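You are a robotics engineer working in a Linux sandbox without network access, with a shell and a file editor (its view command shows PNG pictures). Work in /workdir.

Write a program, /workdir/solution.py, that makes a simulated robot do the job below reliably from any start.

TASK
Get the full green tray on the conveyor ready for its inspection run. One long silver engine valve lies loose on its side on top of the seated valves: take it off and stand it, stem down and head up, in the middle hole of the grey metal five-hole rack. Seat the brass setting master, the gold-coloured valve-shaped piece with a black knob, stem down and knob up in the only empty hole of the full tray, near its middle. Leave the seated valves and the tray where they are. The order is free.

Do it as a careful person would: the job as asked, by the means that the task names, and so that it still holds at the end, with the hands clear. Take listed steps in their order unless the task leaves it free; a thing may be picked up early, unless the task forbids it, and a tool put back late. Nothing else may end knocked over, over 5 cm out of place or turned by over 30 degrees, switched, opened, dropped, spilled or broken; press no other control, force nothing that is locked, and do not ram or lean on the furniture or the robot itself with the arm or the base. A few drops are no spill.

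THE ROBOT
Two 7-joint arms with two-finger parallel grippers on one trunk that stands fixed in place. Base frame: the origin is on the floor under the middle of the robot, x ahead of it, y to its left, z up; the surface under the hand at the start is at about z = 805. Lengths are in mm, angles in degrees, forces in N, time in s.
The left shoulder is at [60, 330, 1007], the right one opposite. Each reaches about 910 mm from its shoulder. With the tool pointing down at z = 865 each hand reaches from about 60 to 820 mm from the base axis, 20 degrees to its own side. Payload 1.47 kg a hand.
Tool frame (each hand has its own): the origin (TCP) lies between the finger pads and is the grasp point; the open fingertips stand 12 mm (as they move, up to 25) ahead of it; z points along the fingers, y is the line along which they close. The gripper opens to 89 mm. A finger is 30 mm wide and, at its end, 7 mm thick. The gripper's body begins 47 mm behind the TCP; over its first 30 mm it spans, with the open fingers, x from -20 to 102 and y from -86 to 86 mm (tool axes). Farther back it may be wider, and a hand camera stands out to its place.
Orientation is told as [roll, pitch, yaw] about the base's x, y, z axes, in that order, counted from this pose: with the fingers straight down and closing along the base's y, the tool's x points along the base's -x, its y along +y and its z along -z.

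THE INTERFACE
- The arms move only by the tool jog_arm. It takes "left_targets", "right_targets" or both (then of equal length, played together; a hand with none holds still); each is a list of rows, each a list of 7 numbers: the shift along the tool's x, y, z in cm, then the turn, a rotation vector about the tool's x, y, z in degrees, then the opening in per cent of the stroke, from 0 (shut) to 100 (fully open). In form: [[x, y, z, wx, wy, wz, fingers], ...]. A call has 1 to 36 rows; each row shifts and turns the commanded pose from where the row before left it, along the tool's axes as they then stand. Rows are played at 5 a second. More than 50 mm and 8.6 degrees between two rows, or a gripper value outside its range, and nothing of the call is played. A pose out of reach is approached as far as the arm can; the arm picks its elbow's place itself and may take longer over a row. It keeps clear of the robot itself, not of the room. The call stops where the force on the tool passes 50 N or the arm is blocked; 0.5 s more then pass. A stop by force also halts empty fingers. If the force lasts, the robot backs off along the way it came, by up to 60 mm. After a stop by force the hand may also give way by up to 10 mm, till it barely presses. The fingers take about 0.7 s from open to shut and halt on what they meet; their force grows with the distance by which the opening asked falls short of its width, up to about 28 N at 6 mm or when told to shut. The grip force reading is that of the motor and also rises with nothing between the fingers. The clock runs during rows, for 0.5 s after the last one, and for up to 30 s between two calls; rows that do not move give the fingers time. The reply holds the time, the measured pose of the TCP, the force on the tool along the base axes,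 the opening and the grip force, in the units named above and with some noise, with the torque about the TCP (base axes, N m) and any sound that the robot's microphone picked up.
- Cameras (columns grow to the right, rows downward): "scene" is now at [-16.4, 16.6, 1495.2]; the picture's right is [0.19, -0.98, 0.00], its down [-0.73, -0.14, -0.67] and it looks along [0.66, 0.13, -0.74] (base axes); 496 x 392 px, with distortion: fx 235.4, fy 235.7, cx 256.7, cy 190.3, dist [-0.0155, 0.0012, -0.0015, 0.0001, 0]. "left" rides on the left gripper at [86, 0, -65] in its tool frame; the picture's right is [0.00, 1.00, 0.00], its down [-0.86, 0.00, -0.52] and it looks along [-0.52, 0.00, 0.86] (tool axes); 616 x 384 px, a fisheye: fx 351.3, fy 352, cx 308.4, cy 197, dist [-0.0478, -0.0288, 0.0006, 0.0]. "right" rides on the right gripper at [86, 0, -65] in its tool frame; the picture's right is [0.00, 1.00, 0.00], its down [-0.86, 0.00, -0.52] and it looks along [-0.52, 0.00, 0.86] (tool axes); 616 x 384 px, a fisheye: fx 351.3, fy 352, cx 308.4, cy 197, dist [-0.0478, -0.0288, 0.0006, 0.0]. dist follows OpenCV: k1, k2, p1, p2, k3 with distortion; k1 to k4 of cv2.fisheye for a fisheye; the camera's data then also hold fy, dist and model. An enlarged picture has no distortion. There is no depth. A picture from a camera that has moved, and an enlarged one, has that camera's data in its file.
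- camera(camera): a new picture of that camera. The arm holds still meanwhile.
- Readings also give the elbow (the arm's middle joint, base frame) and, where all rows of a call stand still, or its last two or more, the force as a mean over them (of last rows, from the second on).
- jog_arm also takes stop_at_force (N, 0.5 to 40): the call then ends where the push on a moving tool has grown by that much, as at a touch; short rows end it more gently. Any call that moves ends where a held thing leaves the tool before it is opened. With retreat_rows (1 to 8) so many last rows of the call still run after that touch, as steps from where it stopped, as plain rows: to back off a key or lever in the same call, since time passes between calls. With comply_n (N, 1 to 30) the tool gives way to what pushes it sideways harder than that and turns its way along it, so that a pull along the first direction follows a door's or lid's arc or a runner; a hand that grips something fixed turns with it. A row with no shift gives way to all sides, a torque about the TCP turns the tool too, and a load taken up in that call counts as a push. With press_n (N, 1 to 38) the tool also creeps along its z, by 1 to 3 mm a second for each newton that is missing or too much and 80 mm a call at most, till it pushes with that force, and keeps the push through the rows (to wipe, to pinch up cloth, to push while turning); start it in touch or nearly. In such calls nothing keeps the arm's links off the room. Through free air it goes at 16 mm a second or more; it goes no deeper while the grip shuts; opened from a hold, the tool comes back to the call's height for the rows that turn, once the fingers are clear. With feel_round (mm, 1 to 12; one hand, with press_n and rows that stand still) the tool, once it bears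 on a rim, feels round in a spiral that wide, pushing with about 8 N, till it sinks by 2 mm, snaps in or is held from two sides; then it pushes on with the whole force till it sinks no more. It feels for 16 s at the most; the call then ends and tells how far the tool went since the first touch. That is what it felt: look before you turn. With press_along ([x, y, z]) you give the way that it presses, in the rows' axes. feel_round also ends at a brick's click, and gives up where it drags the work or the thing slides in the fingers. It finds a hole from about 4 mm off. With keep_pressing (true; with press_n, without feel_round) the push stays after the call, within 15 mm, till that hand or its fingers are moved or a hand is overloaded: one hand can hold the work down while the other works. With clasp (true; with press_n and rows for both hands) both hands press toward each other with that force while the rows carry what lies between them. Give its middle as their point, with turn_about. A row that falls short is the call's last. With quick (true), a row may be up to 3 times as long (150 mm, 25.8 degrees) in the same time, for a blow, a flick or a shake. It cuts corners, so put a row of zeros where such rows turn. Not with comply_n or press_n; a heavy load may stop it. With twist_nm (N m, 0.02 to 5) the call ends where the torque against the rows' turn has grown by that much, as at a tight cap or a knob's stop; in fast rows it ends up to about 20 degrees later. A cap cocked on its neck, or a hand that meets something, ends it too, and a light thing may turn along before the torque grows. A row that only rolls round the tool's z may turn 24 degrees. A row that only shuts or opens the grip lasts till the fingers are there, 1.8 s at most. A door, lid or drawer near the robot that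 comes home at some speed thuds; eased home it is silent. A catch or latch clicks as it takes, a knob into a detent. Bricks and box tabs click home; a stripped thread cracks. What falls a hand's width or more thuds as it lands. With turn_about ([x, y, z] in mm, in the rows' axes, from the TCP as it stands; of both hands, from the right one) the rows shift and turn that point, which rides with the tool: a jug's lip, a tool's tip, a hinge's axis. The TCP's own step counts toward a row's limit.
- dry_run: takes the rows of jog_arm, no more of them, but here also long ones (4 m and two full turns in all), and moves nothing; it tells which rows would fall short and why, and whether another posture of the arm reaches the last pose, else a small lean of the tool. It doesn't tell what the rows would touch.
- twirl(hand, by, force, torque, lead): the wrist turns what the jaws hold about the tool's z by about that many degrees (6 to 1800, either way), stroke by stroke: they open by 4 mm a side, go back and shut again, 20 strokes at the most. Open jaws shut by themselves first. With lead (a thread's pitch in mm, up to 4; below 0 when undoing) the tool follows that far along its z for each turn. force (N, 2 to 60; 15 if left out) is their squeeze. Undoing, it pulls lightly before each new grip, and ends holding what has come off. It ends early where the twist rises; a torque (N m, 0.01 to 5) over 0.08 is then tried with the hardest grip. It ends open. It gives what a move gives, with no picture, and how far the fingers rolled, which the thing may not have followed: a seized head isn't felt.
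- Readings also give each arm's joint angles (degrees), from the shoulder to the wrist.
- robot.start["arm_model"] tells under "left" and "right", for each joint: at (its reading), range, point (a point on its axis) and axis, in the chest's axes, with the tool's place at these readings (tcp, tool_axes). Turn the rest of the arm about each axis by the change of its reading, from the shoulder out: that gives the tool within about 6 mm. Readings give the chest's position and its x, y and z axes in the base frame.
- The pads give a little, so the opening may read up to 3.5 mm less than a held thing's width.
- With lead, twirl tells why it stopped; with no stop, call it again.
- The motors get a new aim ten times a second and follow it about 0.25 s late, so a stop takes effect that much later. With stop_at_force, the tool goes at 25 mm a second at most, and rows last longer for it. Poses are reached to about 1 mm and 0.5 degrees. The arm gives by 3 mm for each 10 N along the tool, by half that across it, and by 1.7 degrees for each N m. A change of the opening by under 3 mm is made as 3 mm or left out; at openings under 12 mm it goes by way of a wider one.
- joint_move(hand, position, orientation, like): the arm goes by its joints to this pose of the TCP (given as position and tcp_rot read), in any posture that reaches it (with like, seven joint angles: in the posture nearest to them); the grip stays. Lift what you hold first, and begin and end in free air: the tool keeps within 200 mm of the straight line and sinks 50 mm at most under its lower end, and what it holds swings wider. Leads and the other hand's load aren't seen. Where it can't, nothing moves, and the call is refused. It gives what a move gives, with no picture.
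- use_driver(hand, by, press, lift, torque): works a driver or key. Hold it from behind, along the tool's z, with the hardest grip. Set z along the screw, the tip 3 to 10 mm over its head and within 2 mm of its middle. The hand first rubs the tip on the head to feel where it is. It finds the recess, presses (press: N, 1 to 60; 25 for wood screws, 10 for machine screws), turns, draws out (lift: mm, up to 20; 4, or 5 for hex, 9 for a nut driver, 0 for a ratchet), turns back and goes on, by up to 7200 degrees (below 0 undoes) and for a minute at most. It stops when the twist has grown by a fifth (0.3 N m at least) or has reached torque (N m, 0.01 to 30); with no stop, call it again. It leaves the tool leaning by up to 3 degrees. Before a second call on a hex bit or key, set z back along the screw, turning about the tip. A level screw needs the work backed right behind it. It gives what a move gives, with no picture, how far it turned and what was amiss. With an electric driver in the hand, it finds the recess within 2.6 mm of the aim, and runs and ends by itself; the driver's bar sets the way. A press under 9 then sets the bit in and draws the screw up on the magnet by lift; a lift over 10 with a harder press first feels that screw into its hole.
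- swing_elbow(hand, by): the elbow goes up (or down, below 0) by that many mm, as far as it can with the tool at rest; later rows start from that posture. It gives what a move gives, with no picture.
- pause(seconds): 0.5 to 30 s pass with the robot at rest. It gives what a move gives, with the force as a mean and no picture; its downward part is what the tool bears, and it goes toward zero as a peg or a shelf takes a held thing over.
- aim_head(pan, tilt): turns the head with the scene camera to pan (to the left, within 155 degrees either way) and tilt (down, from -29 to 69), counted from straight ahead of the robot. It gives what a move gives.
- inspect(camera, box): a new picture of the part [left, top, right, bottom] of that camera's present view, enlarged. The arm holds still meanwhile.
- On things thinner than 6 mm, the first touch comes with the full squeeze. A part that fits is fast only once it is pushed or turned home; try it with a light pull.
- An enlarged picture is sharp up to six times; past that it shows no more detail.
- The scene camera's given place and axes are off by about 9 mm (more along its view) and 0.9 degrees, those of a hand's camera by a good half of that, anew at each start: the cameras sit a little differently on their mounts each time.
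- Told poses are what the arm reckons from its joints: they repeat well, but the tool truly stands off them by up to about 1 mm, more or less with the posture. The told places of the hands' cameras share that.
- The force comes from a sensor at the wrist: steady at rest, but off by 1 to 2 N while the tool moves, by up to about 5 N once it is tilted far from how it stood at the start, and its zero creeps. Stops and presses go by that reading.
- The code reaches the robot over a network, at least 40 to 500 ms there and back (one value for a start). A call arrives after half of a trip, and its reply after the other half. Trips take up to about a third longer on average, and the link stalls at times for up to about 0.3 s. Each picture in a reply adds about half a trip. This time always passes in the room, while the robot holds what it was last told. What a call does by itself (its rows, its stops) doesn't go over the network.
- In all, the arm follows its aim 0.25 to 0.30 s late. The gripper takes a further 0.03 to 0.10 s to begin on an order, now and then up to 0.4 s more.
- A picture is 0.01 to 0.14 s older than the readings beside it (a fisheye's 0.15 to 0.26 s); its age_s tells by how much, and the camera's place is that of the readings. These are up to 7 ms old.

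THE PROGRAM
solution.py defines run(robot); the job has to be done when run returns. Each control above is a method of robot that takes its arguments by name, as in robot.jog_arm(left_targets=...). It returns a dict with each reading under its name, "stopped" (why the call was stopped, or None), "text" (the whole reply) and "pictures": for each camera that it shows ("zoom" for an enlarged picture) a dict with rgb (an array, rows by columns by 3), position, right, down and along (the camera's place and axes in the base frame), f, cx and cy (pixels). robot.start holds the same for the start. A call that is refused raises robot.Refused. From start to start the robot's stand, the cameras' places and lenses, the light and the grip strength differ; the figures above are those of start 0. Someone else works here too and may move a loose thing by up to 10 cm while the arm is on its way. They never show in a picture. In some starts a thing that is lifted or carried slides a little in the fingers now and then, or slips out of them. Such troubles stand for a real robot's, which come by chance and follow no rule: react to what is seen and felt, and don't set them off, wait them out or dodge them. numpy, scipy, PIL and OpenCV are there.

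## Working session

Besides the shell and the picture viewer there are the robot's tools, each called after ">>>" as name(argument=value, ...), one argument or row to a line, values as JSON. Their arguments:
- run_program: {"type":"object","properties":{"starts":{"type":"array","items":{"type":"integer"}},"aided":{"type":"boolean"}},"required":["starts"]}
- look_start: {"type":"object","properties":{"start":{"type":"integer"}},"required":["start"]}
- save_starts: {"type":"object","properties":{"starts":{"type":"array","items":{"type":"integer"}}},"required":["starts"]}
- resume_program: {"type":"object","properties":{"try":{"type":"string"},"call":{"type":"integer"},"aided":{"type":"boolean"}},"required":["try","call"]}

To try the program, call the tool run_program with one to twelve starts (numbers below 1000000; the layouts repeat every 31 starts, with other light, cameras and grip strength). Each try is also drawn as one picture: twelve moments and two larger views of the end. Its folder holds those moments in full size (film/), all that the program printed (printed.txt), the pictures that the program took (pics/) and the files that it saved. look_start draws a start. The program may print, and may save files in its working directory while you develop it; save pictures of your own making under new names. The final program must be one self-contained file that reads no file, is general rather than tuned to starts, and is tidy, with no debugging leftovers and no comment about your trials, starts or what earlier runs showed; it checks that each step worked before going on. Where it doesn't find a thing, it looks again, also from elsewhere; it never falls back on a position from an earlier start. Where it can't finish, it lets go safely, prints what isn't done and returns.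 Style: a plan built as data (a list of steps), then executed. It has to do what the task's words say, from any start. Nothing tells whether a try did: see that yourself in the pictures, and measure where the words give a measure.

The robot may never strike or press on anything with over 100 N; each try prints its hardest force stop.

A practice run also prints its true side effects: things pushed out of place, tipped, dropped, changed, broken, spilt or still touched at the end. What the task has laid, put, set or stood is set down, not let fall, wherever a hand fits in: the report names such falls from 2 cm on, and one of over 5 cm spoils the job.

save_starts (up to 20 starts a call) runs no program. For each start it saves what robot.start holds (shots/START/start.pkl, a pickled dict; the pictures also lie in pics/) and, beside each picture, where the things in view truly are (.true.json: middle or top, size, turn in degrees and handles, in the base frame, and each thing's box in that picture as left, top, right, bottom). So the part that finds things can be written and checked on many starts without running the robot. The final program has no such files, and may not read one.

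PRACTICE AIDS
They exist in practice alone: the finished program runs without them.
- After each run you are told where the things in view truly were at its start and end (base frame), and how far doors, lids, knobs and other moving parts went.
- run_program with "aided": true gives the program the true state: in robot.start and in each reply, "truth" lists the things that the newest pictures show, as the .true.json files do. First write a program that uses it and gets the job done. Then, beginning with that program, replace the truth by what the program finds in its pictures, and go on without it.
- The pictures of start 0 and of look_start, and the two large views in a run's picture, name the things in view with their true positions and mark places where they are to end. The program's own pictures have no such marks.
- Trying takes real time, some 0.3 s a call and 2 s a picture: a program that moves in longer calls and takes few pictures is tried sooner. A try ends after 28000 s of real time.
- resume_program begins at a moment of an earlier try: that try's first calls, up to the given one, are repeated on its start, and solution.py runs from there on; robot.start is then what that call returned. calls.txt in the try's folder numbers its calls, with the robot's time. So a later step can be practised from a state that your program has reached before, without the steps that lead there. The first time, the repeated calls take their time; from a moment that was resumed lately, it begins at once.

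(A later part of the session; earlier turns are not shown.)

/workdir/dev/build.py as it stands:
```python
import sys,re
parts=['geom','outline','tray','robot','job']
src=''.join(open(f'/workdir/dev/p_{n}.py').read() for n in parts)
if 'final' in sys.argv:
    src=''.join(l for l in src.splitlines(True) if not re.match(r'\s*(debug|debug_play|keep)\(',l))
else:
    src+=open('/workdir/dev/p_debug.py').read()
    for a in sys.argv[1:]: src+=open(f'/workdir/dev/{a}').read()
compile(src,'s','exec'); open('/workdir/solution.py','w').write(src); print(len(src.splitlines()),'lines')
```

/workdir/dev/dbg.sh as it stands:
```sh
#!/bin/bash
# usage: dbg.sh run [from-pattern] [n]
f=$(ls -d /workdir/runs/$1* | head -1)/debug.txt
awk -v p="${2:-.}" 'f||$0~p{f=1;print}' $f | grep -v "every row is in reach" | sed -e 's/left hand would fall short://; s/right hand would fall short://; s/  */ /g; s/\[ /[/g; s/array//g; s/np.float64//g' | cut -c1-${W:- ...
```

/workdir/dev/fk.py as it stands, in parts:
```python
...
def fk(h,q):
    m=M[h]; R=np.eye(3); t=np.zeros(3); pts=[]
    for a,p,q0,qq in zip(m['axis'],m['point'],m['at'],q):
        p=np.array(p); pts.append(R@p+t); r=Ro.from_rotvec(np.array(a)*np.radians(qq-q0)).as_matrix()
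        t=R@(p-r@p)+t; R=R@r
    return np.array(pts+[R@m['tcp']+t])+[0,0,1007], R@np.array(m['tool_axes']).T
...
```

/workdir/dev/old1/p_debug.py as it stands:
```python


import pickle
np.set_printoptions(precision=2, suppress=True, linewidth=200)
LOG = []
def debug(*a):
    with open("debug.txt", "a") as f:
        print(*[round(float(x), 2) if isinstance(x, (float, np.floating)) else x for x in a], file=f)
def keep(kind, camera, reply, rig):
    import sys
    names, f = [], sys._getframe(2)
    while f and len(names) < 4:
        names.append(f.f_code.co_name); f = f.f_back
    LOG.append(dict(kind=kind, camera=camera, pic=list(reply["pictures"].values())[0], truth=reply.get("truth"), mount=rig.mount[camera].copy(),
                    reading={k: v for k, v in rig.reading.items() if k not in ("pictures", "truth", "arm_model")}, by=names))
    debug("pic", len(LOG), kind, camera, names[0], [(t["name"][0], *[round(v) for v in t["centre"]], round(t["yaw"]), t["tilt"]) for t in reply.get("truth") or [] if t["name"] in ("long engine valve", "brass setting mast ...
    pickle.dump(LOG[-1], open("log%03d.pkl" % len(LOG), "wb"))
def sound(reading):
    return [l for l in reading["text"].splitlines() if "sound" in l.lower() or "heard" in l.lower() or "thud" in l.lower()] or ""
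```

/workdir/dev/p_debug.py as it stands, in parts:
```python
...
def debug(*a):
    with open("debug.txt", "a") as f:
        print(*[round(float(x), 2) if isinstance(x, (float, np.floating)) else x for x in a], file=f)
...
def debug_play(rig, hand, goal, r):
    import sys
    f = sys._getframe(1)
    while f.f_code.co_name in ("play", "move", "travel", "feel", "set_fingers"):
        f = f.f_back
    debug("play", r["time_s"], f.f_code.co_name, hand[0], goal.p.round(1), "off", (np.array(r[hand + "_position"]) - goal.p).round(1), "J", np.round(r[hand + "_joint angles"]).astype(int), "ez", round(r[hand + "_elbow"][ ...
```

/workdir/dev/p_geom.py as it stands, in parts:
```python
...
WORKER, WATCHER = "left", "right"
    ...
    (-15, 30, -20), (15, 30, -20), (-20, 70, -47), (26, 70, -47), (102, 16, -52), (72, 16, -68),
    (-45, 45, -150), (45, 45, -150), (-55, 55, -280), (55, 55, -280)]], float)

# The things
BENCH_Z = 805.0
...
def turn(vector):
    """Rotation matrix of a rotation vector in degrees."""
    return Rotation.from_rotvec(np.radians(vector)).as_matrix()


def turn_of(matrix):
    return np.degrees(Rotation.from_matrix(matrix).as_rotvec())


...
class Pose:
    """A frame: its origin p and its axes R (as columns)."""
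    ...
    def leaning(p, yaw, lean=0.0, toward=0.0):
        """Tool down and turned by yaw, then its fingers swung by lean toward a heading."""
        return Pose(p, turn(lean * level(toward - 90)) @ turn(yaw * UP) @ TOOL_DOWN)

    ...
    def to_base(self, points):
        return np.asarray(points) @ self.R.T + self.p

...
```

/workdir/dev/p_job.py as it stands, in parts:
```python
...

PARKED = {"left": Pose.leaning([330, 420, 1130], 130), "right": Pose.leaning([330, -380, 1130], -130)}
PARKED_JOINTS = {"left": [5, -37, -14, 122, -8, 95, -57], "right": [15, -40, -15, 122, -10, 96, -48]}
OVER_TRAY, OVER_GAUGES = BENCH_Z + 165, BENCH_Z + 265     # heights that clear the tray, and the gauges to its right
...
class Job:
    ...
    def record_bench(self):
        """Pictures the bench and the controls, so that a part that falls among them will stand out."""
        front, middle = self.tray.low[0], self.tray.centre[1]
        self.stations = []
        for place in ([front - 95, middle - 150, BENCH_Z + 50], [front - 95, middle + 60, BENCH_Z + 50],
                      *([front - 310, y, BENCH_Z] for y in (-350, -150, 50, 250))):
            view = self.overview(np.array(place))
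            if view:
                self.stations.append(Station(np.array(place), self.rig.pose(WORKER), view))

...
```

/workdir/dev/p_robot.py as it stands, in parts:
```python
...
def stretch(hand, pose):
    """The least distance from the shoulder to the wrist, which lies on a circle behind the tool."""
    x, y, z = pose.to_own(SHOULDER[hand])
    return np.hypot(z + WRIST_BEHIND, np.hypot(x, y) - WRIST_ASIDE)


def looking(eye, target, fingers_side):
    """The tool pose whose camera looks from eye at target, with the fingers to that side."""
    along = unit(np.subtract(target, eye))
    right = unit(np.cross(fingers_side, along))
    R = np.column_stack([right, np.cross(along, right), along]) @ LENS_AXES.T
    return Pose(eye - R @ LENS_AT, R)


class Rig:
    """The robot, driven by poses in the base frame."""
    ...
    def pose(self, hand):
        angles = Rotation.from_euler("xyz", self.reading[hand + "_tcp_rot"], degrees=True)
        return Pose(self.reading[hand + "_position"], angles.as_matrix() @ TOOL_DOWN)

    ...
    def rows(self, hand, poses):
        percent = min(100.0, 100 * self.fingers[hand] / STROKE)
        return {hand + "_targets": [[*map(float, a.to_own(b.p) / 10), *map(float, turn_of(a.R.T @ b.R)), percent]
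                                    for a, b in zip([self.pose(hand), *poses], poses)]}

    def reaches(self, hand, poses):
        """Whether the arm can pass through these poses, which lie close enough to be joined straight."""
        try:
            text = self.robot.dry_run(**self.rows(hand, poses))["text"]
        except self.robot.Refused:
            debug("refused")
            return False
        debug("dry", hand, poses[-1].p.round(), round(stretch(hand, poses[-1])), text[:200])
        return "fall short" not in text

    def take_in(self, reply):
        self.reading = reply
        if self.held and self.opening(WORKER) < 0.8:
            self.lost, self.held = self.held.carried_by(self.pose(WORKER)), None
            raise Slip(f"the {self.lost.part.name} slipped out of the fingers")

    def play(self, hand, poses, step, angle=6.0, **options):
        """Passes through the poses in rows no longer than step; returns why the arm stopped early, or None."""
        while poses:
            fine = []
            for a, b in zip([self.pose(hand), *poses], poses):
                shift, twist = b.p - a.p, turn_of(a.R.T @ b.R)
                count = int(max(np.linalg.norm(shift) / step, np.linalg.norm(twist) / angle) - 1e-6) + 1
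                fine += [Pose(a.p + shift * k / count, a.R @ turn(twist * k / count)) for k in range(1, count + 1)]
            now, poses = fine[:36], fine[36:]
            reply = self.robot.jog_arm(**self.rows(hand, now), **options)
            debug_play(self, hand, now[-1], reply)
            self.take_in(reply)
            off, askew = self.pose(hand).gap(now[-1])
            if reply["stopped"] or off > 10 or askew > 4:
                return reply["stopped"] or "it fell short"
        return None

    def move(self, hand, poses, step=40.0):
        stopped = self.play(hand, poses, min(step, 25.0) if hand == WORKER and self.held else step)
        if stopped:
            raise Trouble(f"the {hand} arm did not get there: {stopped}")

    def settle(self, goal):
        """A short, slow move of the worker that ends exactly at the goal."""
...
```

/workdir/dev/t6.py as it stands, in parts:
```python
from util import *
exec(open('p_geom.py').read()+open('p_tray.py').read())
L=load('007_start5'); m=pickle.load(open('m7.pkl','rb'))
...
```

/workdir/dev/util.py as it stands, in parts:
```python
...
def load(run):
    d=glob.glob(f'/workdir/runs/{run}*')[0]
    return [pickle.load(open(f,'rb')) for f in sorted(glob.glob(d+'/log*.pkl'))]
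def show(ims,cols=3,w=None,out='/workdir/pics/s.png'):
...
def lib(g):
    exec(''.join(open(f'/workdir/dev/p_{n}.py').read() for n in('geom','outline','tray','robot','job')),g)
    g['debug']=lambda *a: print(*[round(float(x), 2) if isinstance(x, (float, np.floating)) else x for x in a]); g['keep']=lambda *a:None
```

```bash
cd /workdir/dev; sed -i "s/\"chest\", \"head pan\"))/\"chest\", \"head pan\", \"left joints\", \"right joints\", \"stopped\", \"heard\"))/" p_debug.py; W=330 ./dbg.sh 017_start0 "^tray \\\\[" 30 | sed 's/\["left joints[^]]*\]"\]//; s/"[a-z]* joints allow[^]]*\]"//'; W=330 ./dbg.sh 017_start5 "TROUBLE" 5; cat fk.py
```

```text
tray [678.67 -23.98 926.17] [983.39 400.93 926.17]
play 95.1 play_with_drops l [548.8 57.9 1134.9] off [-0.3 -0. 0.4] J [60 -8 -29 110 -7 47 4] ez 1304 F [0.1, 0.3, 0.6] open 88.8 
pic 12 zoom left overview [('l', 770, 45, 938, 180, 84), ('b', 360, 220, 814, 0, 83)]
play 99.2 play_with_drops l [544.2 254.6 1134.9] off [0.2 0.8 -0.9] J [47 -25 -31 122 -20 49 15] ez 1292 F [0.4, 0.3, 0.6] open 88.8 
pic 13 zoom left overview [('l', 770, 45, 938, 180, 84), ('b', 360, 220, 814, 0, 83)]
play 105.6 play_with_drops l [352.2 -313.6 1086.5] off [23.1 22.2 13.6] J [70 18 -9 88 11 38 -4] ez 1271 F [12.6, 38.1, 1.0] open 88.8 
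TROUBLE look the bench over the left arm did not get there: it fell short
play 107.1 play_with_drops r [330. -380. 1130.] off [-1.1 -12.5 4.8] J [13 -41 -19 123 -6 94 -48] ez 1260 F [-0.5, 1.5, -0.3] open 88.8 stopped in row 4 (right hand): the force on the tool passed its limit at 55 N (the readings are from after the stop) (hand on the other arm); the commanded pose is now the measured one ["right j
TROUBLE look the bench over the right arm did not get there: stopped in row 4 (right hand): the force on the tool passed its limit at 55 N (the readings are from after the stop) (hand on the other arm); the commanded pose is now the measured one
play 108.8 play_with_drops r [330. -380. 1130.] off [-0.5 -7.8 3.5] J [14 -40 -16 122 -10 96 -49] ez 1264 F [-2.5, -12.1, 4.2] open 88.8 [, 'stops so far: 1, the hardest at 55 N']
play 112.5 play_with_drops l [548.8 57.9 1134.9] off [-0.2 -10.5 15.5] J [52 -6 -20 106 -6 50 3] ez 1304 F [0.3, -0.1, 0.4] open 88.8 [, 'stops so far: 1, the hardest at 55 N']
TROUBLE look the bench over the left arm did not get there: it fell short
TROUBLE look the bench over the left arm did not get there: it fell short
play 109.5 play_with_drops l [501. 19.4 1134.9] off [-1.3 -15.8 18.9] J [49 -9 -11 107 -6 52 3] ez 1304 F [-0.3, 0.2, 0.1] open 88.7 ["left joints allow a turn about the tool's z of: [180.0, -170.0]"]
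TROUBLE look the bench over the left arm did not get there: it fell short
play 111.1 play_with_drops l [501. 19.4 1134.9] off [-0.4 0.6 0.8] J [48 -11 -12 113 -4 46 3] ez 1304 F [-0.5, 0.0, -0.2] open 88.7 ["left joints allow a turn about the tool's z of: [210.0, -170.0]"]
pic 14 zoom left overview [('l', 720, -5, 938, 180, 84), ('b', 310, 170, 814, 0, 83)]
import pickle,numpy as np
from scipy.spatial.transform import Rotation as Ro
M=pickle.load(open('/workdir/shots/0/start.pkl','rb'))['arm_model']
def fk(h,q):
    m=M[h]; R=np.eye(3); t=np.zeros(3); pts=[]
    for a,p,q0,qq in zip(m['axis'],m['point'],m['at'],q):
        p=np.array(p); pts.append(R@p+t); r=Ro.from_rotvec(np.array(a)*np.radians(qq-q0)).as_matrix()
        t=R@(p-r@p)+t; R=R@r
    return np.array(pts+[R@m['tcp']+t])+[0,0,1007], R@np.array(m['tool_axes']).T
if __name__=='__main__':
    for j4 in (0,10,20,30,40,50,60,70,100,130,140,150,160,170,180):
        P,R=fk('left',[0,0,0,j4,0,90,0]); print(j4,round(np.linalg.norm(P[4]-P[0])),end='; ')
    print((P[4]-P[7])@R)
```

```bash
cd /workdir/dev; cat > t17.py <<'E'
from util import *
lib(globals())
from fk import fk
for hand,P in (('right',Pose.leaning([330,-380,1130],-130)),('right',Pose.leaning([250,-540,1150],-150)),('right',Pose.leaning([220,-560,1150],-170))):
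    q0=np.array(PARKED_JOINTS[hand],float)
    def f(q):
        pts,R=fk(hand,q); return np.r_[pts[-1]-P.p,3*turn_of(R.T@P.R),(q-q0)*0.01]
    q=optimize.least_squares(f,q0).x; print(q.round(),f(q)[:6].round(1),fk(hand,q)[0][3],stretch(hand,P))
B=np.array([(0,0,0,50),(0,0,-60,80),(86,0,-65,35),(0,0,-150,60),(0,0,-250,85)],float)
def gap(a,b): return (np.linalg.norm(a.to_base(B[:,:3])[:,None]-b.to_base(B[:,:3]),axis=2)-B[:,3,None]-B[:,3]).min()
class R: start=None
for run in ['011_start1','011_start4','012_start5','012_start6']:
    out=[]
    for l in load(run):
        r=Rig(R); r.reading=l['reading']; g=gap(r.pose('left'),r.pose('right'))
        if g<110: out.append((l['by'][1] if l['by'][0]=='view_pair' else l['by'][0],round(g)))
    print(run,out)
print(gap(Pose([375,-291,1100],load('011_start1')[35]['pic'] and Pose.leaning([0,0,0],110,30,-70).R),PARKED['right']))
L=load('011_start1'); ims=[L[0]['pic']['rgb']*1.3]+[l['pic']['rgb']*1.3 for l in L if l['kind']=='right'][3:6]
show(ims,2,600)
E
python3 t17.py
```

```text
[ 15. -40. -15. 122. -10.  96. -48.] [-0.  0.  0.  0.  0.  0.] [ -78.88 -381.53 1265.17] 419.9264556300927
[  4. -43. -29. 116. -20. 103. -52.] [ 0.  0. -0.  0. -0. -0.] [-105.76 -367.45 1251.36] 441.62223804303704
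[ -3. -44. -28. 117. -20. 103. -39.] [ 0.  0. -0.  0. -0.  0.] [-111.13 -344.99 1250.07] 440.2145679013695
011_start1 [('pick', 62), ('find_rack', 34), ('find_rack', 33), ('pick', 56), ('find_rack', 4), ('find_rack', 3), ('overview', 81), ('find', 50), ('overview', 9), ('find', 50), ('find_rack', 17), ('find_rack', 17), ('overview', 20), ('find', 49), ('find_rack', 17), ('find_rack', 16), ('overview', 19), ('find', 51), ('line_up', 29), ('line_up', 53), ('overview', 18), ('find', 51), ('find_rack', 19), ('find_rack', 17), ('overview', 20), ('find', 48)]
011_start4 [('pick', 81), ('line_up', 68), ('line_up', 50), ('pick', 38), ('pick', 29), ('find_rack', 109)]
012_start5 [('pick', 68), ('line_up', 73), ('line_up', 49), ('overview', -25), ('find', 90), ('find', 87), ('find_rack', 20), ('find_rack', 20), ('overview', -6), ('find', 104), ('find', 77), ('overview', 2), ('find', 93), ('find', 99), ('find_rack', 108), ('find_rack', 108), ('overview', -4), ('find', 106), ('find', 77), ('find_rack', 13), ('find_rack', 12), ('overview', 2), ('find', 90), ('find', 88), ('line_up', 29), ('line_up', 55), ('overview', -5), ('find', 105), ('find', 78), ('find_rack', 13), ('find_rack', 13), ('overview', 2), ('find', 98), ('find', 96)]
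012_start6 [('line_up', 82), ('line_up', 44), ('line_up', 26), ('line_up', 53), ('line_up', 58), ('line_up', 32)]
-52.63344453741982
```

View /workdir/pics/s.png

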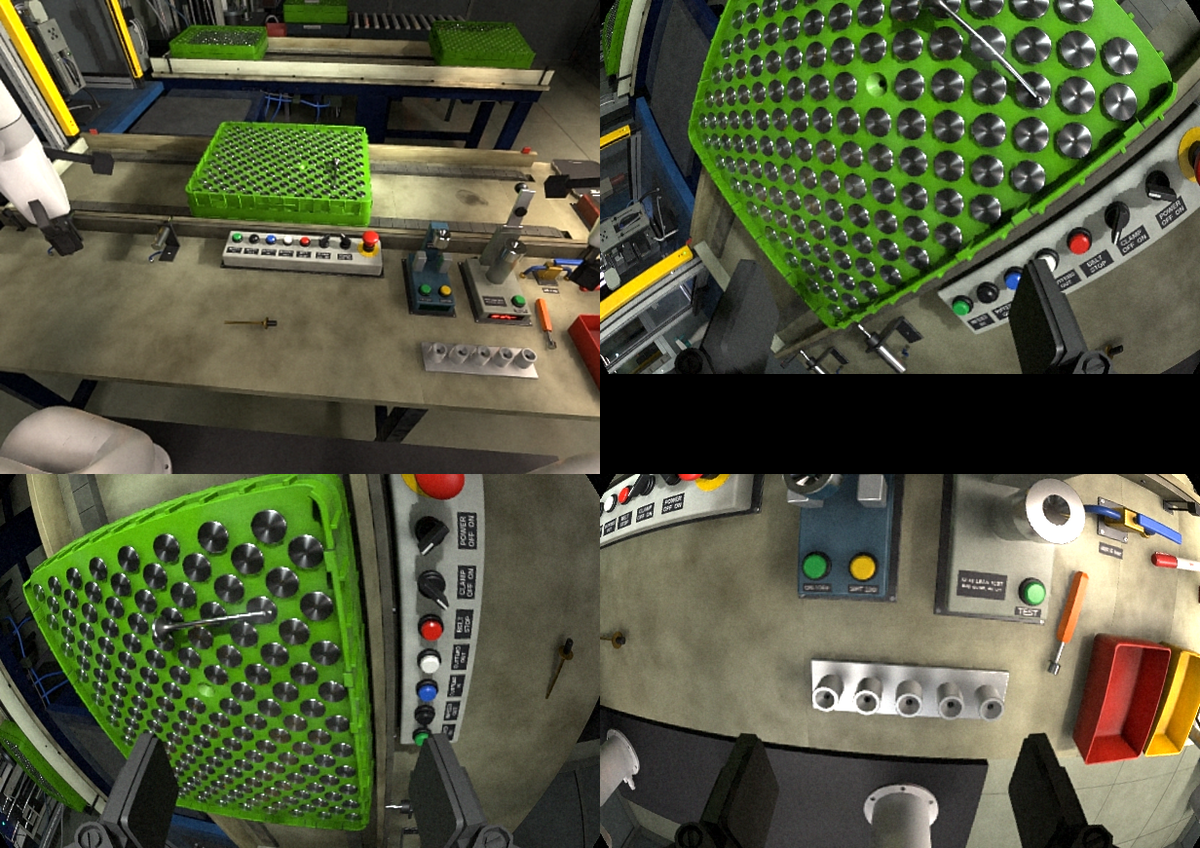

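```bash
cd /workdir/dev; python3 - <<'E'
s=open('p_geom.py').read()
s=s.replace('''(-55, 55, -280), (55, 55, -280)]], float)
''','''(-55, 55, -280), (55, 55, -280)]], float)
HAND_BALLS = np.array([(0, 0, 0, 50), (0, 0, -60, 80), (86, 0, -65, 35), (0, 0, -150, 60), (0, 0, -250, 85)], float)
''')
open('p_geom.py','w').write(s)
s=open('p_robot.py').read()
s=s.replace('''def looking(''','''def room_between(one, other):
    """The gap between two hands at these poses, each taken as a cluster of balls."""
    centres, radii = HAND_BALLS[:, :3], HAND_BALLS[:, 3]
    return (np.linalg.norm(one.to_base(centres)[:, None] - other.to_base(centres), axis=2) - radii - radii[:, None]).min()


def looking(''')
s=s.replace('''        try:
            text = self.robot.dry_run''','''        other = self.pose(WATCHER if hand == WORKER else WORKER)
        if min(room_between(pose, other) for pose in poses) < min(10, room_between(self.pose(hand), other) - 3):
            debug("too near the other hand", hand, poses[-1].p.round())
            return False
        try:
            text = self.robot.dry_run''')
old=s[s.index("    def play(self"):s.index("    def move(self")]
new='''    def play(self, hand, poses, step, angle=6.0, **options):
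        """Passes through the poses in rows no longer than step; returns why the arm stopped early, or None."""
        lags = 0
        while poses:
            fine = []
            for a, b in zip([self.pose(hand), *poses], poses):
                shift, twist = b.p - a.p, turn_of(a.R.T @ b.R)
                count = int(max(np.linalg.norm(shift) / step, np.linalg.norm(twist) / angle) - 1e-6) + 1
                fine += [Pose(a.p + shift * k / count, a.R @ turn(twist * k / count)) for k in range(1, count + 1)]
            now, poses = fine[:36], fine[36:]
            reply = self.robot.jog_arm(**self.rows(hand, now), **options)
            debug_play(self, hand, now[-1], reply)
            self.take_in(reply)
            if reply["stopped"]:
                return reply["stopped"]
            off, askew = self.pose(hand).gap(now[-1])
            if off > 10 or askew > 4:
                lags, poses = lags + 1, [now[-1], *poses]
                if lags > 2 or off > 50 or np.linalg.norm(reply[hand + "_contact_force"]) > 8:
                    return "it fell short"
        return None

'''
s=s.replace(old,new)
open('p_robot.py','w').write(s)
s=open('p_job.py').read()
s=s.replace('Pose.leaning([330, -380, 1130], -130)','Pose.leaning([250, -540, 1150], -150)').replace('[15, -40, -15, 122, -10, 96, -48]','[4, -43, -29, 116, -20, 103, -52]')
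s=s.replace("for y in (-350, -150, 50, 250)","for y in (-310, -130, 60, 250)")
open('p_job.py','w').write(s)
E
python3 build.py x_drop.py
```

```text
1451 lines
```

>>> run_program(
  starts=[0,5],
  aided=true,
)

```text
start 0: the program ran to its end; ended at 406 s after 211 calls; force stops 0; side effects: none; picture: runs/018_start0/film.png
truly, at the start (base frame, mm): long engine valve middle [770.0, 45.0, 938.0], turned 180.0 degrees; third rack hole top [315.0, -275.0, 813.0], turned 0.0 degrees; brass setting master middle [360.0, 220.0, 814.0], turned 0.0 degrees; gauge power button middle [455.0, -177.0, 857.0], slid to -0.0 (shut 0.0, open 4.0); gauge set button middle [455.0, -223.0, 857.0], slid to -0.0 (shut 0.0, open 4.0); leak tester flap middle [573.0, -360.0, 1016.0], turned to 100.0 degrees (shut 0.0, open 100.0); valve sample rack middle [315.0, -275.0, 826.0], turned 0.0 degrees; conveyor emergency stop middle [572.0, -50.0, 893.0], slid to 0.0 (shut 0.0, open 8.0); leak test button middle [445.0, -390.0, 851.0], slid to -0.0 (shut 0.0, open 4.0); power switch middle [578.0, 10.0, 872.0], turned to 90.0 degrees (shut 0.0, open 90.0); outfeed out button middle [578.0, 160.0, 865.0], slid to -0.0 (shut 0.0, open 4.0); outfeed in button middle [578.0, 205.0, 865.0], slid to -0.0 (shut 0.0, open 4.0); belt stop button middle [578.0, 115.0, 865.0], slid to -0.0 (shut 0.0, open 4.0); tray clamp switch middle [578.0, 65.0, 872.0], turned to 0.0 degrees (shut 0.0, open 90.0); infeed out button middle [578.0, 250.0, 865.0], slid to -0.0 (shut 0.0, open 4.0); infeed in button middle [578.0, 295.0, 865.0], slid to -0.0 (shut 0.0, open 4.0)
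truly, at the end (base frame, mm): long engine valve middle [551.0, 53.0, 860.0], turned -104.0 degrees; third rack hole top [315.0, -275.0, 813.0], turned 0.0 degrees; brass setting master middle [360.0, 220.0, 814.0], turned 0.0 degrees; engine valve middle [679.0, 44.0, 882.0], turned 0.0 degrees; engine valve middle [679.0, 91.0, 882.0], turned 0.0 degrees; tray clamp switch middle [578.0, 65.0, 872.0], turned to 0.0 degrees (shut 0.0, open 90.0); engine valve middle [679.0, -3.0, 882.0], turned 0.0 degrees; engine valve middle [702.0, 68.0, 882.0], turned 0.0 degrees; power switch middle [578.0, 10.0, 872.0], turned to 90.0 degrees (shut 0.0, open 90.0); engine valve middle [702.0, 21.0, 882.0], turned 0.0 degrees; engine valve middle [679.0, 138.0, 882.0], turned 0.0 degrees; engine valve middle [702.0, 115.0, 882.0], turned 0.0 degrees; belt stop button middle [578.0, 115.0, 865.0], slid to -0.0 (shut 0.0, open 4.0); engine valve middle [725.0, 44.0, 882.0], turned 0.0 degrees; conveyor emergency stop middle [572.0, -50.0, 893.0], slid to 0.0 (shut 0.0, open 8.0); engine valve middle [725.0, 91.0, 882.0], turned 0.0 degrees
truly, parts that move: gauge power button slides from 0 (shut) to 4 (open) mm: -0 at the start, -0 to -0 on the way, -0 at the end; gauge set button slides from 0 (shut) to 4 (open) mm: -0 at the start, -0 to -0 on the way, -0 at the end; leak tester flap turns from 0 (shut) to 100 (open) degrees: 100 at the start, 100 to 100 on the way, 100 at the end; conveyor emergency stop slides from 0 (shut) to 8 (open) mm: 0 at the start, 0 to 0 on the way, 0 at the end; leak test button slides from 0 (shut) to 4 (open) mm: -0 at the start, -0 to -0 on the way, -0 at the end; power switch turns from 0 (shut) to 90 (open) degrees: 90 at the start, 90 to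 90 on the way, 90 at the end; outfeed out button slides from 0 (shut) to 4 (open) mm: -0 at the start, -0 to -0 on the way, -0 at the end; outfeed in button slides from 0 (shut) to 4 (open) mm: -0 at the start, -0 to -0 on the way, -0 at the end
forced drop l [562.  47. 976.]
Trying to stand the loose valve in the rack's middle hole: the long valve slipped out of the fingers.
Trying to stand the loose valve in the rack's middle hole: the fingers met something on the way down.
Trying to stand the loose valve in the rack's middle hole: the fingers shut to 0.0 mm, not on the long valve.
Trying to stand the loose valve in the rack's middle hole: the fingers met something on the way down.
Trying to stand the loose valve in the rack's middle hole: the left arm did not get there: it fell short.
Trying to stand the loose valve in the rack's middle hole: the left arm did not get there: it fell short.
Trying to stand the loose valve in the rack's middle hole: the left arm did not get there: it fell short.
Trying to seat the brass master in the tray's empty hole: the left arm did not get there: it fell short.
Trying to seat the brass master in the tray's empty hole: the left arm did not get there: it fell short.
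Trying to seat the brass master in the tray's empty hole: the left arm did not get there: it fell short.
Trying to seat the brass master in the tray's empty hole: the left arm did not get there: it fell short.
Trying to seat the brass master in the tray's empty hole: the left arm did not get there: it fell short.
Trying to seat the brass master in the tray's empty hole: the left arm did not get there: it fell short.
Trying to stand the loose valve in the rack's middle hole: the left arm did not get there: it fell short.
Trying to stand the loose valve in the rack's middle hole: the left arm did not get there: it fell short.
Trying to stand the loose valve in the rack's middle hole: the left arm did not get there: it fell short.
Trying to move the hands clear: the left arm did not get there: it fell short.
Trying to move the hands clear: the left arm did not get there: it fell short.
Trying to move the hands clear: the left arm did not get there: it fell short.
Not done: stand the loose valve in the rack's middle hole; seat the brass master in the tray's empty hole; move the hands clear.

start 5: the program ran to its end; ended at 268 s after 159 calls; force stops 0; side effects: none; picture: runs/018_start5/film.png
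truly, at the start (base frame, mm): long engine valve middle [720.0, -5.0, 938.0], turned 180.0 degrees; third rack hole top [265.0, -325.0, 813.0], turned 0.0 degrees; brass setting master middle [310.0, 170.0, 814.0], turned 0.0 degrees; gauge power button middle [405.0, -227.0, 857.0], slid to -0.0 (shut 0.0, open 4.0); gauge set button middle [405.0, -273.0, 857.0], slid to -0.0 (shut 0.0, open 4.0); conveyor emergency stop middle [522.0, -100.0, 893.0], slid to 0.0 (shut 0.0, open 8.0); leak tester flap middle [523.0, -410.0, 1016.0], turned to 100.0 degrees (shut 0.0, open 100.0); power switch middle [528.0, -40.0, 872.0], turned to 90.0 degrees (shut 0.0, open 90.0); valve sample rack middle [265.0, -325.0, 826.0], turned 0.0 degrees; outfeed out button middle [528.0, 110.0, 865.0], slid to -0.0 (shut 0.0, open 4.0); belt stop button middle [528.0, 65.0, 865.0], slid to -0.0 (shut 0.0, open 4.0); outfeed in button middle [528.0, 155.0, 865.0], slid to -0.0 (shut 0.0, open 4.0); tray clamp switch middle [528.0, 15.0, 872.0], turned to 0.0 degrees (shut 0.0, open 90.0); infeed out button middle [528.0, 200.0, 865.0], slid to -0.0 (shut 0.0, open 4.0); engine valve middle [629.0, 88.0, 882.0], turned 0.0 degrees; engine valve middle [629.0, 135.0, 882.0], turned 0.0 degrees
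truly, at the end (base frame, mm): long engine valve middle [532.0, -83.0, 865.0], turned 118.0 degrees; third rack hole top [265.0, -325.0, 813.0], turned 0.0 degrees; conveyor emergency stop middle [522.0, -100.0, 892.0], slid to 0.5 (shut 0.0, open 8.0); power switch middle [528.0, -40.0, 872.0], turned to 89.9 degrees (shut 0.0, open 90.0); gauge power button middle [405.0, -227.0, 857.0], slid to -0.0 (shut 0.0, open 4.0); engine valve middle [629.0, -53.0, 882.0], turned 0.0 degrees; engine valve middle [652.0, -76.0, 882.0], turned 0.0 degrees; gauge set button middle [405.0, -273.0, 857.0], slid to -0.0 (shut 0.0, open 4.0); tray clamp switch middle [528.0, 15.0, 872.0], turned to 0.0 degrees (shut 0.0, open 90.0); leak tester flap middle [523.0, -410.0, 1016.0], turned to 100.0 degrees (shut 0.0, open 100.0); engine valve middle [629.0, -6.0, 882.0], turned 0.0 degrees; engine valve middle [652.0, -29.0, 882.0], turned 0.0 degrees; engine valve middle [675.0, -53.0, 882.0], turned 0.0 degrees; engine valve middle [699.0, -76.0, 882.0], turned 0.0 degrees; engine valve middle [652.0, 18.0, 882.0], turned 0.0 degrees; engine valve middle [629.0, 41.0, 882.0], turned 0.0 degrees
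truly, parts that move: gauge power button slides from 0 (shut) to 4 (open) mm: -0 at the start, -0 to -0 on the way, -0 at the end; gauge set button slides from 0 (shut) to 4 (open) mm: -0 at the start, -0 to -0 on the way, -0 at the end; conveyor emergency stop slides from 0 (shut) to 8 (open) mm: 0 at the start, 0 to 0.5 on the way, 0.5 at the end; leak tester flap turns from 0 (shut) to 100 (open) degrees: 100 at the start, 100 to 100 on the way, 100 at the end; power switch turns from 0 (shut) to 90 (open) degrees: 90 at the start, 89.9 to 90 on the way, 89.9 at the end; outfeed out button slides from 0 (shut) to 4 (open) mm: -0 at the start, -0 to -0 on the way, -0 at the end; belt stop button slides from 0 (shut) to 4 (open) mm: -0 at the start, -0 to -0 on the way, -0 at the end; outfeed in button slides from 0 (shut) to 4 (open) mm: -0 at the start, -0 to -0 on the way, -0 at the end
forced drop l [536.  -4. 976.]
Trying to stand the loose valve in the rack's middle hole: the long valve slipped out of the fingers.
Trying to stand the loose valve in the rack's middle hole: the fingers met something on the way down.
Trying to stand the loose valve in the rack's middle hole: the left arm did not get there: it fell short.
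Trying to stand the loose valve in the rack's middle hole: the left arm did not get there: it fell short.
Trying to stand the loose valve in the rack's middle hole: the left arm did not get there: it fell short.
Trying to stand the loose valve in the rack's middle hole: the left arm did not get there: it fell short.
Trying to stand the loose valve in the rack's middle hole: the left arm did not get there: it fell short.
Trying to seat the brass master in the tray's empty hole: the left arm did not get there: it fell short.
Trying to seat the brass master in the tray's empty hole: the left arm did not get there: it fell short.
Trying to seat the brass master in the tray's empty hole: the left arm did not get there: it fell short.
Trying to seat the brass master in the tray's empty hole: the left arm did not get there: it fell short.
Trying to seat the brass master in the tray's empty hole: the left arm did not get there: it fell short.
Trying to seat the brass master in the tray's empty hole: the left arm did not get there: it fell short.
Trying to stand the loose valve in the rack's middle hole: the left arm did not get there: it fell short.
Trying to stand the loose valve in the rack's middle hole: the left arm did not get there: it fell short.
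Trying to stand the loose valve in the rack's middle hole: the left arm did not get there: it fell short.
Trying to move the hands clear: the left arm did not get there: it fell short.
Trying to move the hands clear: the left arm did not get there: it fell short.
Trying to move the hands clear: the left arm did not get there: it fell short.
Not done: stand the loose valve in the rack's middle hole; seat the brass master in the tray's empty hole; move the hands clear.
```

```bash
cd /workdir/dev; ls -la; wc -l p_*.py x_drop.py build.py; cat p_robot.py
```

```text
total 216
drwxr-xr-x 4 agent agent  4096 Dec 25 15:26 .
drwxr-xr-x 7 agent agent  4096 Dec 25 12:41 ..
-rw-r--r-- 1 agent agent  2738 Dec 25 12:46 base.py
-rw-r--r-- 1 agent agent   476 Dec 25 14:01 build.py
-rwxr-xr-x 1 agent agent   343 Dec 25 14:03 dbg.sh
-rw-r--r-- 1 agent agent   687 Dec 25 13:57 fk.py
-rw-r--r-- 1 agent agent   995 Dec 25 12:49 geo.py
-rw-r--r-- 1 agent agent   293 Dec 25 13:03 m7.pkl
drwxr-xr-x 2 agent agent  4096 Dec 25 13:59 old1
drwxr-xr-x 2 agent agent  4096 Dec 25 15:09 old2
-rw-r--r-- 1 agent agent  1806 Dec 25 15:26 p_debug.py
-rw-r--r-- 1 agent agent  8071 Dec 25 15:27 p_geom.py
-rw-r--r-- 1 agent agent 29742 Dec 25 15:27 p_job.py
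-rw-r--r-- 1 agent agent 14138 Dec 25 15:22 p_outline.py
-rw-r--r-- 1 agent agent  9048 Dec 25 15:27 p_robot.py
-rw-r--r-- 1 agent agent  6053 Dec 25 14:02 p_tray.py
-rw-r--r-- 1 agent agent  1927 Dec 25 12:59 probe.py
-rw-r--r-- 1 agent agent   624 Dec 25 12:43 sheet.py
-rwxr-xr-x 1 agent agent   341 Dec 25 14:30 sl.sh
-rw-r--r-- 1 agent agent   513 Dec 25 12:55 t1.py
-rw-r--r-- 1 agent agent  1012 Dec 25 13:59 t10.py
-rw-r--r-- 1 agent agent   827 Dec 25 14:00 t11.py
-rw-r--r-- 1 agent agent   478 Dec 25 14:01 t12.py
-rw-r--r-- 1 agent agent   326 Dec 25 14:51 t13.py
-rw-r--r-- 1 agent agent  1460 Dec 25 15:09 t14.py
-rw-r--r-- 1 agent agent   918 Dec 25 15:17 t15.py
-rw-r--r-- 1 agent agent   708 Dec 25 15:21 t16.py
-rw-r--r-- 1 agent agent  1214 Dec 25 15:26 t17.py
-rw-r--r-- 1 agent agent   842 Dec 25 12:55 t2.py
-rw-r--r-- 1 agent agent   923 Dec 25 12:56 t3.py
-rw-r--r-- 1 agent agent   998 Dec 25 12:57 t4.py
-rw-r--r-- 1 agent agent   577 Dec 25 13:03 t5.py
-rw-r--r-- 1 agent agent  1174 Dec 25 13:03 t6.py
-rw-r--r-- 1 agent agent  2186 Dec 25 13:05 t7.py
-rw-r--r-- 1 agent agent   862 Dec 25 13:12 t8.py
-rw-r--r-- 1 agent agent   509 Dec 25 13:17 t9.py
-rw-r--r-- 1 agent agent  1503 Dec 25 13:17 util.py
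-rw-r--r-- 1 agent agent   155 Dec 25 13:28 v1.py
-rw-r--r-- 1 agent agent  1267 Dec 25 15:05 x_deep.py
-rw-r--r-- 1 agent agent  1998 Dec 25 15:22 x_drop.py
   25 p_debug.py
  201 p_geom.py
  585 p_job.py
  288 p_outline.py
  185 p_robot.py
  128 p_tray.py
   39 x_drop.py
    9 build.py
 1460 total


# ---------------------------------------------------------------- the robot

def finger_tips(opening):
    """Corners of the fingertips, in the tool frame."""
    reach = np.interp(opening, [27, 53, STROKE], [FINGER_REACH, 22.5, 12])
    return np.array([(x, side * (opening / 2 + y), reach - back) for side in (1, -1) for y in (0, 7)
                     for x, back in ((-15, 3), (-12, 0), (12, 0), (15, 3))])


def stretch(hand, pose):
    """The least distance from the shoulder to the wrist, which lies on a circle behind the tool."""
    x, y, z = pose.to_own(SHOULDER[hand])
    return np.hypot(z + WRIST_BEHIND, np.hypot(x, y) - WRIST_ASIDE)


def room_between(one, other):
    """The gap between two hands at these poses, each taken as a cluster of balls."""
    centres, radii = HAND_BALLS[:, :3], HAND_BALLS[:, 3]
    return (np.linalg.norm(one.to_base(centres)[:, None] - other.to_base(centres), axis=2) - radii - radii[:, None]).min()


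def looking(eye, target, fingers_side):
    """The tool pose whose camera looks from eye at target, with the fingers to that side."""
    along = unit(np.subtract(target, eye))
    right = unit(np.cross(fingers_side, along))
    R = np.column_stack([right, np.cross(along, right), along]) @ LENS_AXES.T
    return Pose(eye - R @ LENS_AT, R)


class Rig:
    """The robot, driven by poses in the base frame."""

    def __init__(self, robot):
        self.robot = robot
        self.reading = robot.start
        self.fingers = {hand: STROKE for hand in SHOULDER}
        self.mount = {camera: np.zeros(6) for camera in ("left", "right", "scene")}
        self.held = None    # the part in the worker's fingers, in its tool frame
        self.lost = None    # where it was when it slipped out

    def pose(self, hand):
        angles = Rotation.from_euler("xyz", self.reading[hand + "_tcp_rot"], degrees=True)
        return Pose(self.reading[hand + "_position"], angles.as_matrix() @ TOOL_DOWN)

    def joints(self, hand):
        return np.array(self.reading[hand + "_joint angles"])

    def wrist_is_flipped(self, hand):
        return self.joints(hand)[5] < 0

    def opening(self, hand):
        return self.reading[hand + "_opening"]

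    def lowest(self, hand, pose):
        """The height of the lowest point of the hand, and of what it holds, at this pose."""
        points = [finger_tips(self.opening(hand)), HAND_CORNERS]
        if hand == WORKER and self.held:
            points.append(self.held.ends)
        return pose.to_base(np.vstack(points))[:, 2].min()

    def raised(self, hand, pose, floor):
        return pose.shifted(max(0.0, floor - self.lowest(hand, pose)) * UP)

    def route(self, hand, goal, floor):
        """Poses to the goal that turn the way the wrist allows and, between the ends, stay over the floor."""
        def arm_heading(pose):
            return heading_of(pose.to_base([0, 0, -200.0]) - SHOULDER[hand])

        here = self.pose(hand)
        (swing, yaw), (new_swing, new_yaw) = here.swing_and_yaw(), goal.swing_and_yaw()
        wrist = self.joints(hand)[6] * (1 if hand == "left" else -1)
        yaw += 360 * round((arm_heading(here) + 180 + wrist - yaw) / 360)
        middle = yaw if here.gap(goal)[1] < 10 else arm_heading(goal) + 180
        new_yaw += 360 * round((middle - new_yaw) / 360)
        degrees = np.linalg.norm(new_swing - swing) + abs(new_yaw - yaw)
        poses = []
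        for t in np.linspace(0, 1, 2 + int(max(here.gap(goal)[0] / 70, degrees / 18))):
            R = turn(swing + t * (new_swing - swing)) @ turn((yaw + t * (new_yaw - yaw)) * UP)
            poses.append(self.raised(hand, Pose(here.p + t * (goal.p - here.p), R @ TOOL_DOWN), floor))
        return [*poses, goal]

    def rows(self, hand, poses):
        percent = min(100.0, 100 * self.fingers[hand] / STROKE)
        return {hand + "_targets": [[*map(float, a.to_own(b.p) / 10), *map(float, turn_of(a.R.T @ b.R)), percent]
                                    for a, b in zip([self.pose(hand), *poses], poses)]}

    def reaches(self, hand, poses):
        """Whether the arm can pass through these poses, which lie close enough to be joined straight."""
        other = self.pose(WATCHER if hand == WORKER else WORKER)
        if min(room_between(pose, other) for pose in poses) < min(10, room_between(self.pose(hand), other) - 3):
            debug("too near the other hand", hand, poses[-1].p.round())
            return False
        try:
            text = self.robot.dry_run(**self.rows(hand, poses))["text"]
        except self.robot.Refused:
            debug("refused")
            return False
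        debug("dry", hand, poses[-1].p.round(), round(stretch(hand, poses[-1])), text[:200])
        return "fall short" not in text

    def take_in(self, reply):
        self.reading = reply
        if self.held and self.opening(WORKER) < 0.8:
            self.lost, self.held = self.held.carried_by(self.pose(WORKER)), None
            raise Slip(f"the {self.lost.part.name} slipped out of the fingers")

    def play(self, hand, poses, step, angle=6.0, **options):
        """Passes through the poses in rows no longer than step; returns why the arm stopped early, or None."""
        lags = 0
        while poses:
            fine = []
            for a, b in zip([self.pose(hand), *poses], poses):
                shift, twist = b.p - a.p, turn_of(a.R.T @ b.R)
                count = int(max(np.linalg.norm(shift) / step, np.linalg.norm(twist) / angle) - 1e-6) + 1
                fine += [Pose(a.p + shift * k / count, a.R @ turn(twist * k / count)) for k in range(1, count + 1)]
            now, poses = fine[:36], fine[36:]
            reply = self.robot.jog_arm(**self.rows(hand, now), **options)
            debug_play(self, hand, now[-1], reply)
            self.take_in(reply)
            if reply["stopped"]:
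                return reply["stopped"]
            off, askew = self.pose(hand).gap(now[-1])
            if off > 10 or askew > 4:
                lags, poses = lags + 1, [now[-1], *poses]
                if lags > 2 or off > 50 or np.linalg.norm(reply[hand + "_contact_force"]) > 8:
                    return "it fell short"
        return None

    def move(self, hand, poses, step=40.0):
        stopped = self.play(hand, poses, min(step, 25.0) if hand == WORKER and self.held else step)
        if stopped:
            raise Trouble(f"the {hand} arm did not get there: {stopped}")

    def settle(self, goal):
        """A short, slow move of the worker that ends exactly at the goal."""
        for _ in range(3):
            if self.pose(WORKER).gap(goal)[0] > 0.6 or self.pose(WORKER).gap(goal)[1] > 0.7:
                self.move(WORKER, [goal, goal], 10.0)

    def travel(self, hand, goal, floor, then=()):
        """Goes to the goal if the arm reaches it and the poses in then; says whether it went."""
        route = self.route(hand, goal, floor)
        if not self.reaches(hand, [*route, *then]):
            return False
        self.move(hand, route)
        return True

    def feel(self, goal, step, force):
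        """Moves the worker slowly toward the goal; says whether a touch stopped it."""
        return bool(self.play(WORKER, [goal], step, 2.0, stop_at_force=force))

    def set_fingers(self, width):
        if width != self.fingers[WORKER]:
            self.fingers[WORKER] = width
            self.play(WORKER, [self.pose(WORKER)] * 3, 1.0)

    def repose(self, hand, pose, joints):
        """Goes to the pose by the joints, so as to end in the posture nearest to these angles."""
        angles = Rotation.from_matrix(pose.R @ TOOL_DOWN).as_euler("xyz", degrees=True)
        self.take_in(self.robot.joint_move(hand=hand, position=pose.p.tolist(), orientation=angles.tolist(), like=joints))
        debug_play(self, hand, pose, self.reading)

    def picture(self, camera):
        self.take_in(self.robot.pause(seconds=0.5))
        reply = self.robot.camera(camera=camera)
        keep(camera, camera, reply, self)
        return View(reply["pictures"][camera], self.mount[camera])

    def close_up(self, hand, points, margin):
        """An enlarged picture from a hand's camera that holds these points, with some mm round them."""
        self.take_in(self.robot.pause(seconds=0.5))
        tool = self.pose(hand)
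        right, down, along = (tool.R @ LENS_AXES).T
        wide = View(dict(self.robot.start["pictures"][hand], position=tool.to_base(LENS_AT),
                         right=right, down=down, along=along), self.mount[hand])
        pixels = wide.project(points)
        half = np.ptp(pixels, axis=0).max() / 2
        half += margin * wide.focal[0] / np.linalg.norm(np.mean(points, 0) - wide.eye.p)
        half = np.clip(half, 52, wide.size.min() / 2)
        middle = np.clip((pixels.min(0) + pixels.max(0)) / 2, half, wide.size - half)
        reply = self.robot.inspect(camera=hand, box=[int(v) for v in (*(middle - half), *(middle + half))])
        keep("zoom", hand, reply, self)
        return View(reply["pictures"]["zoom"], self.mount[hand], wide)
```

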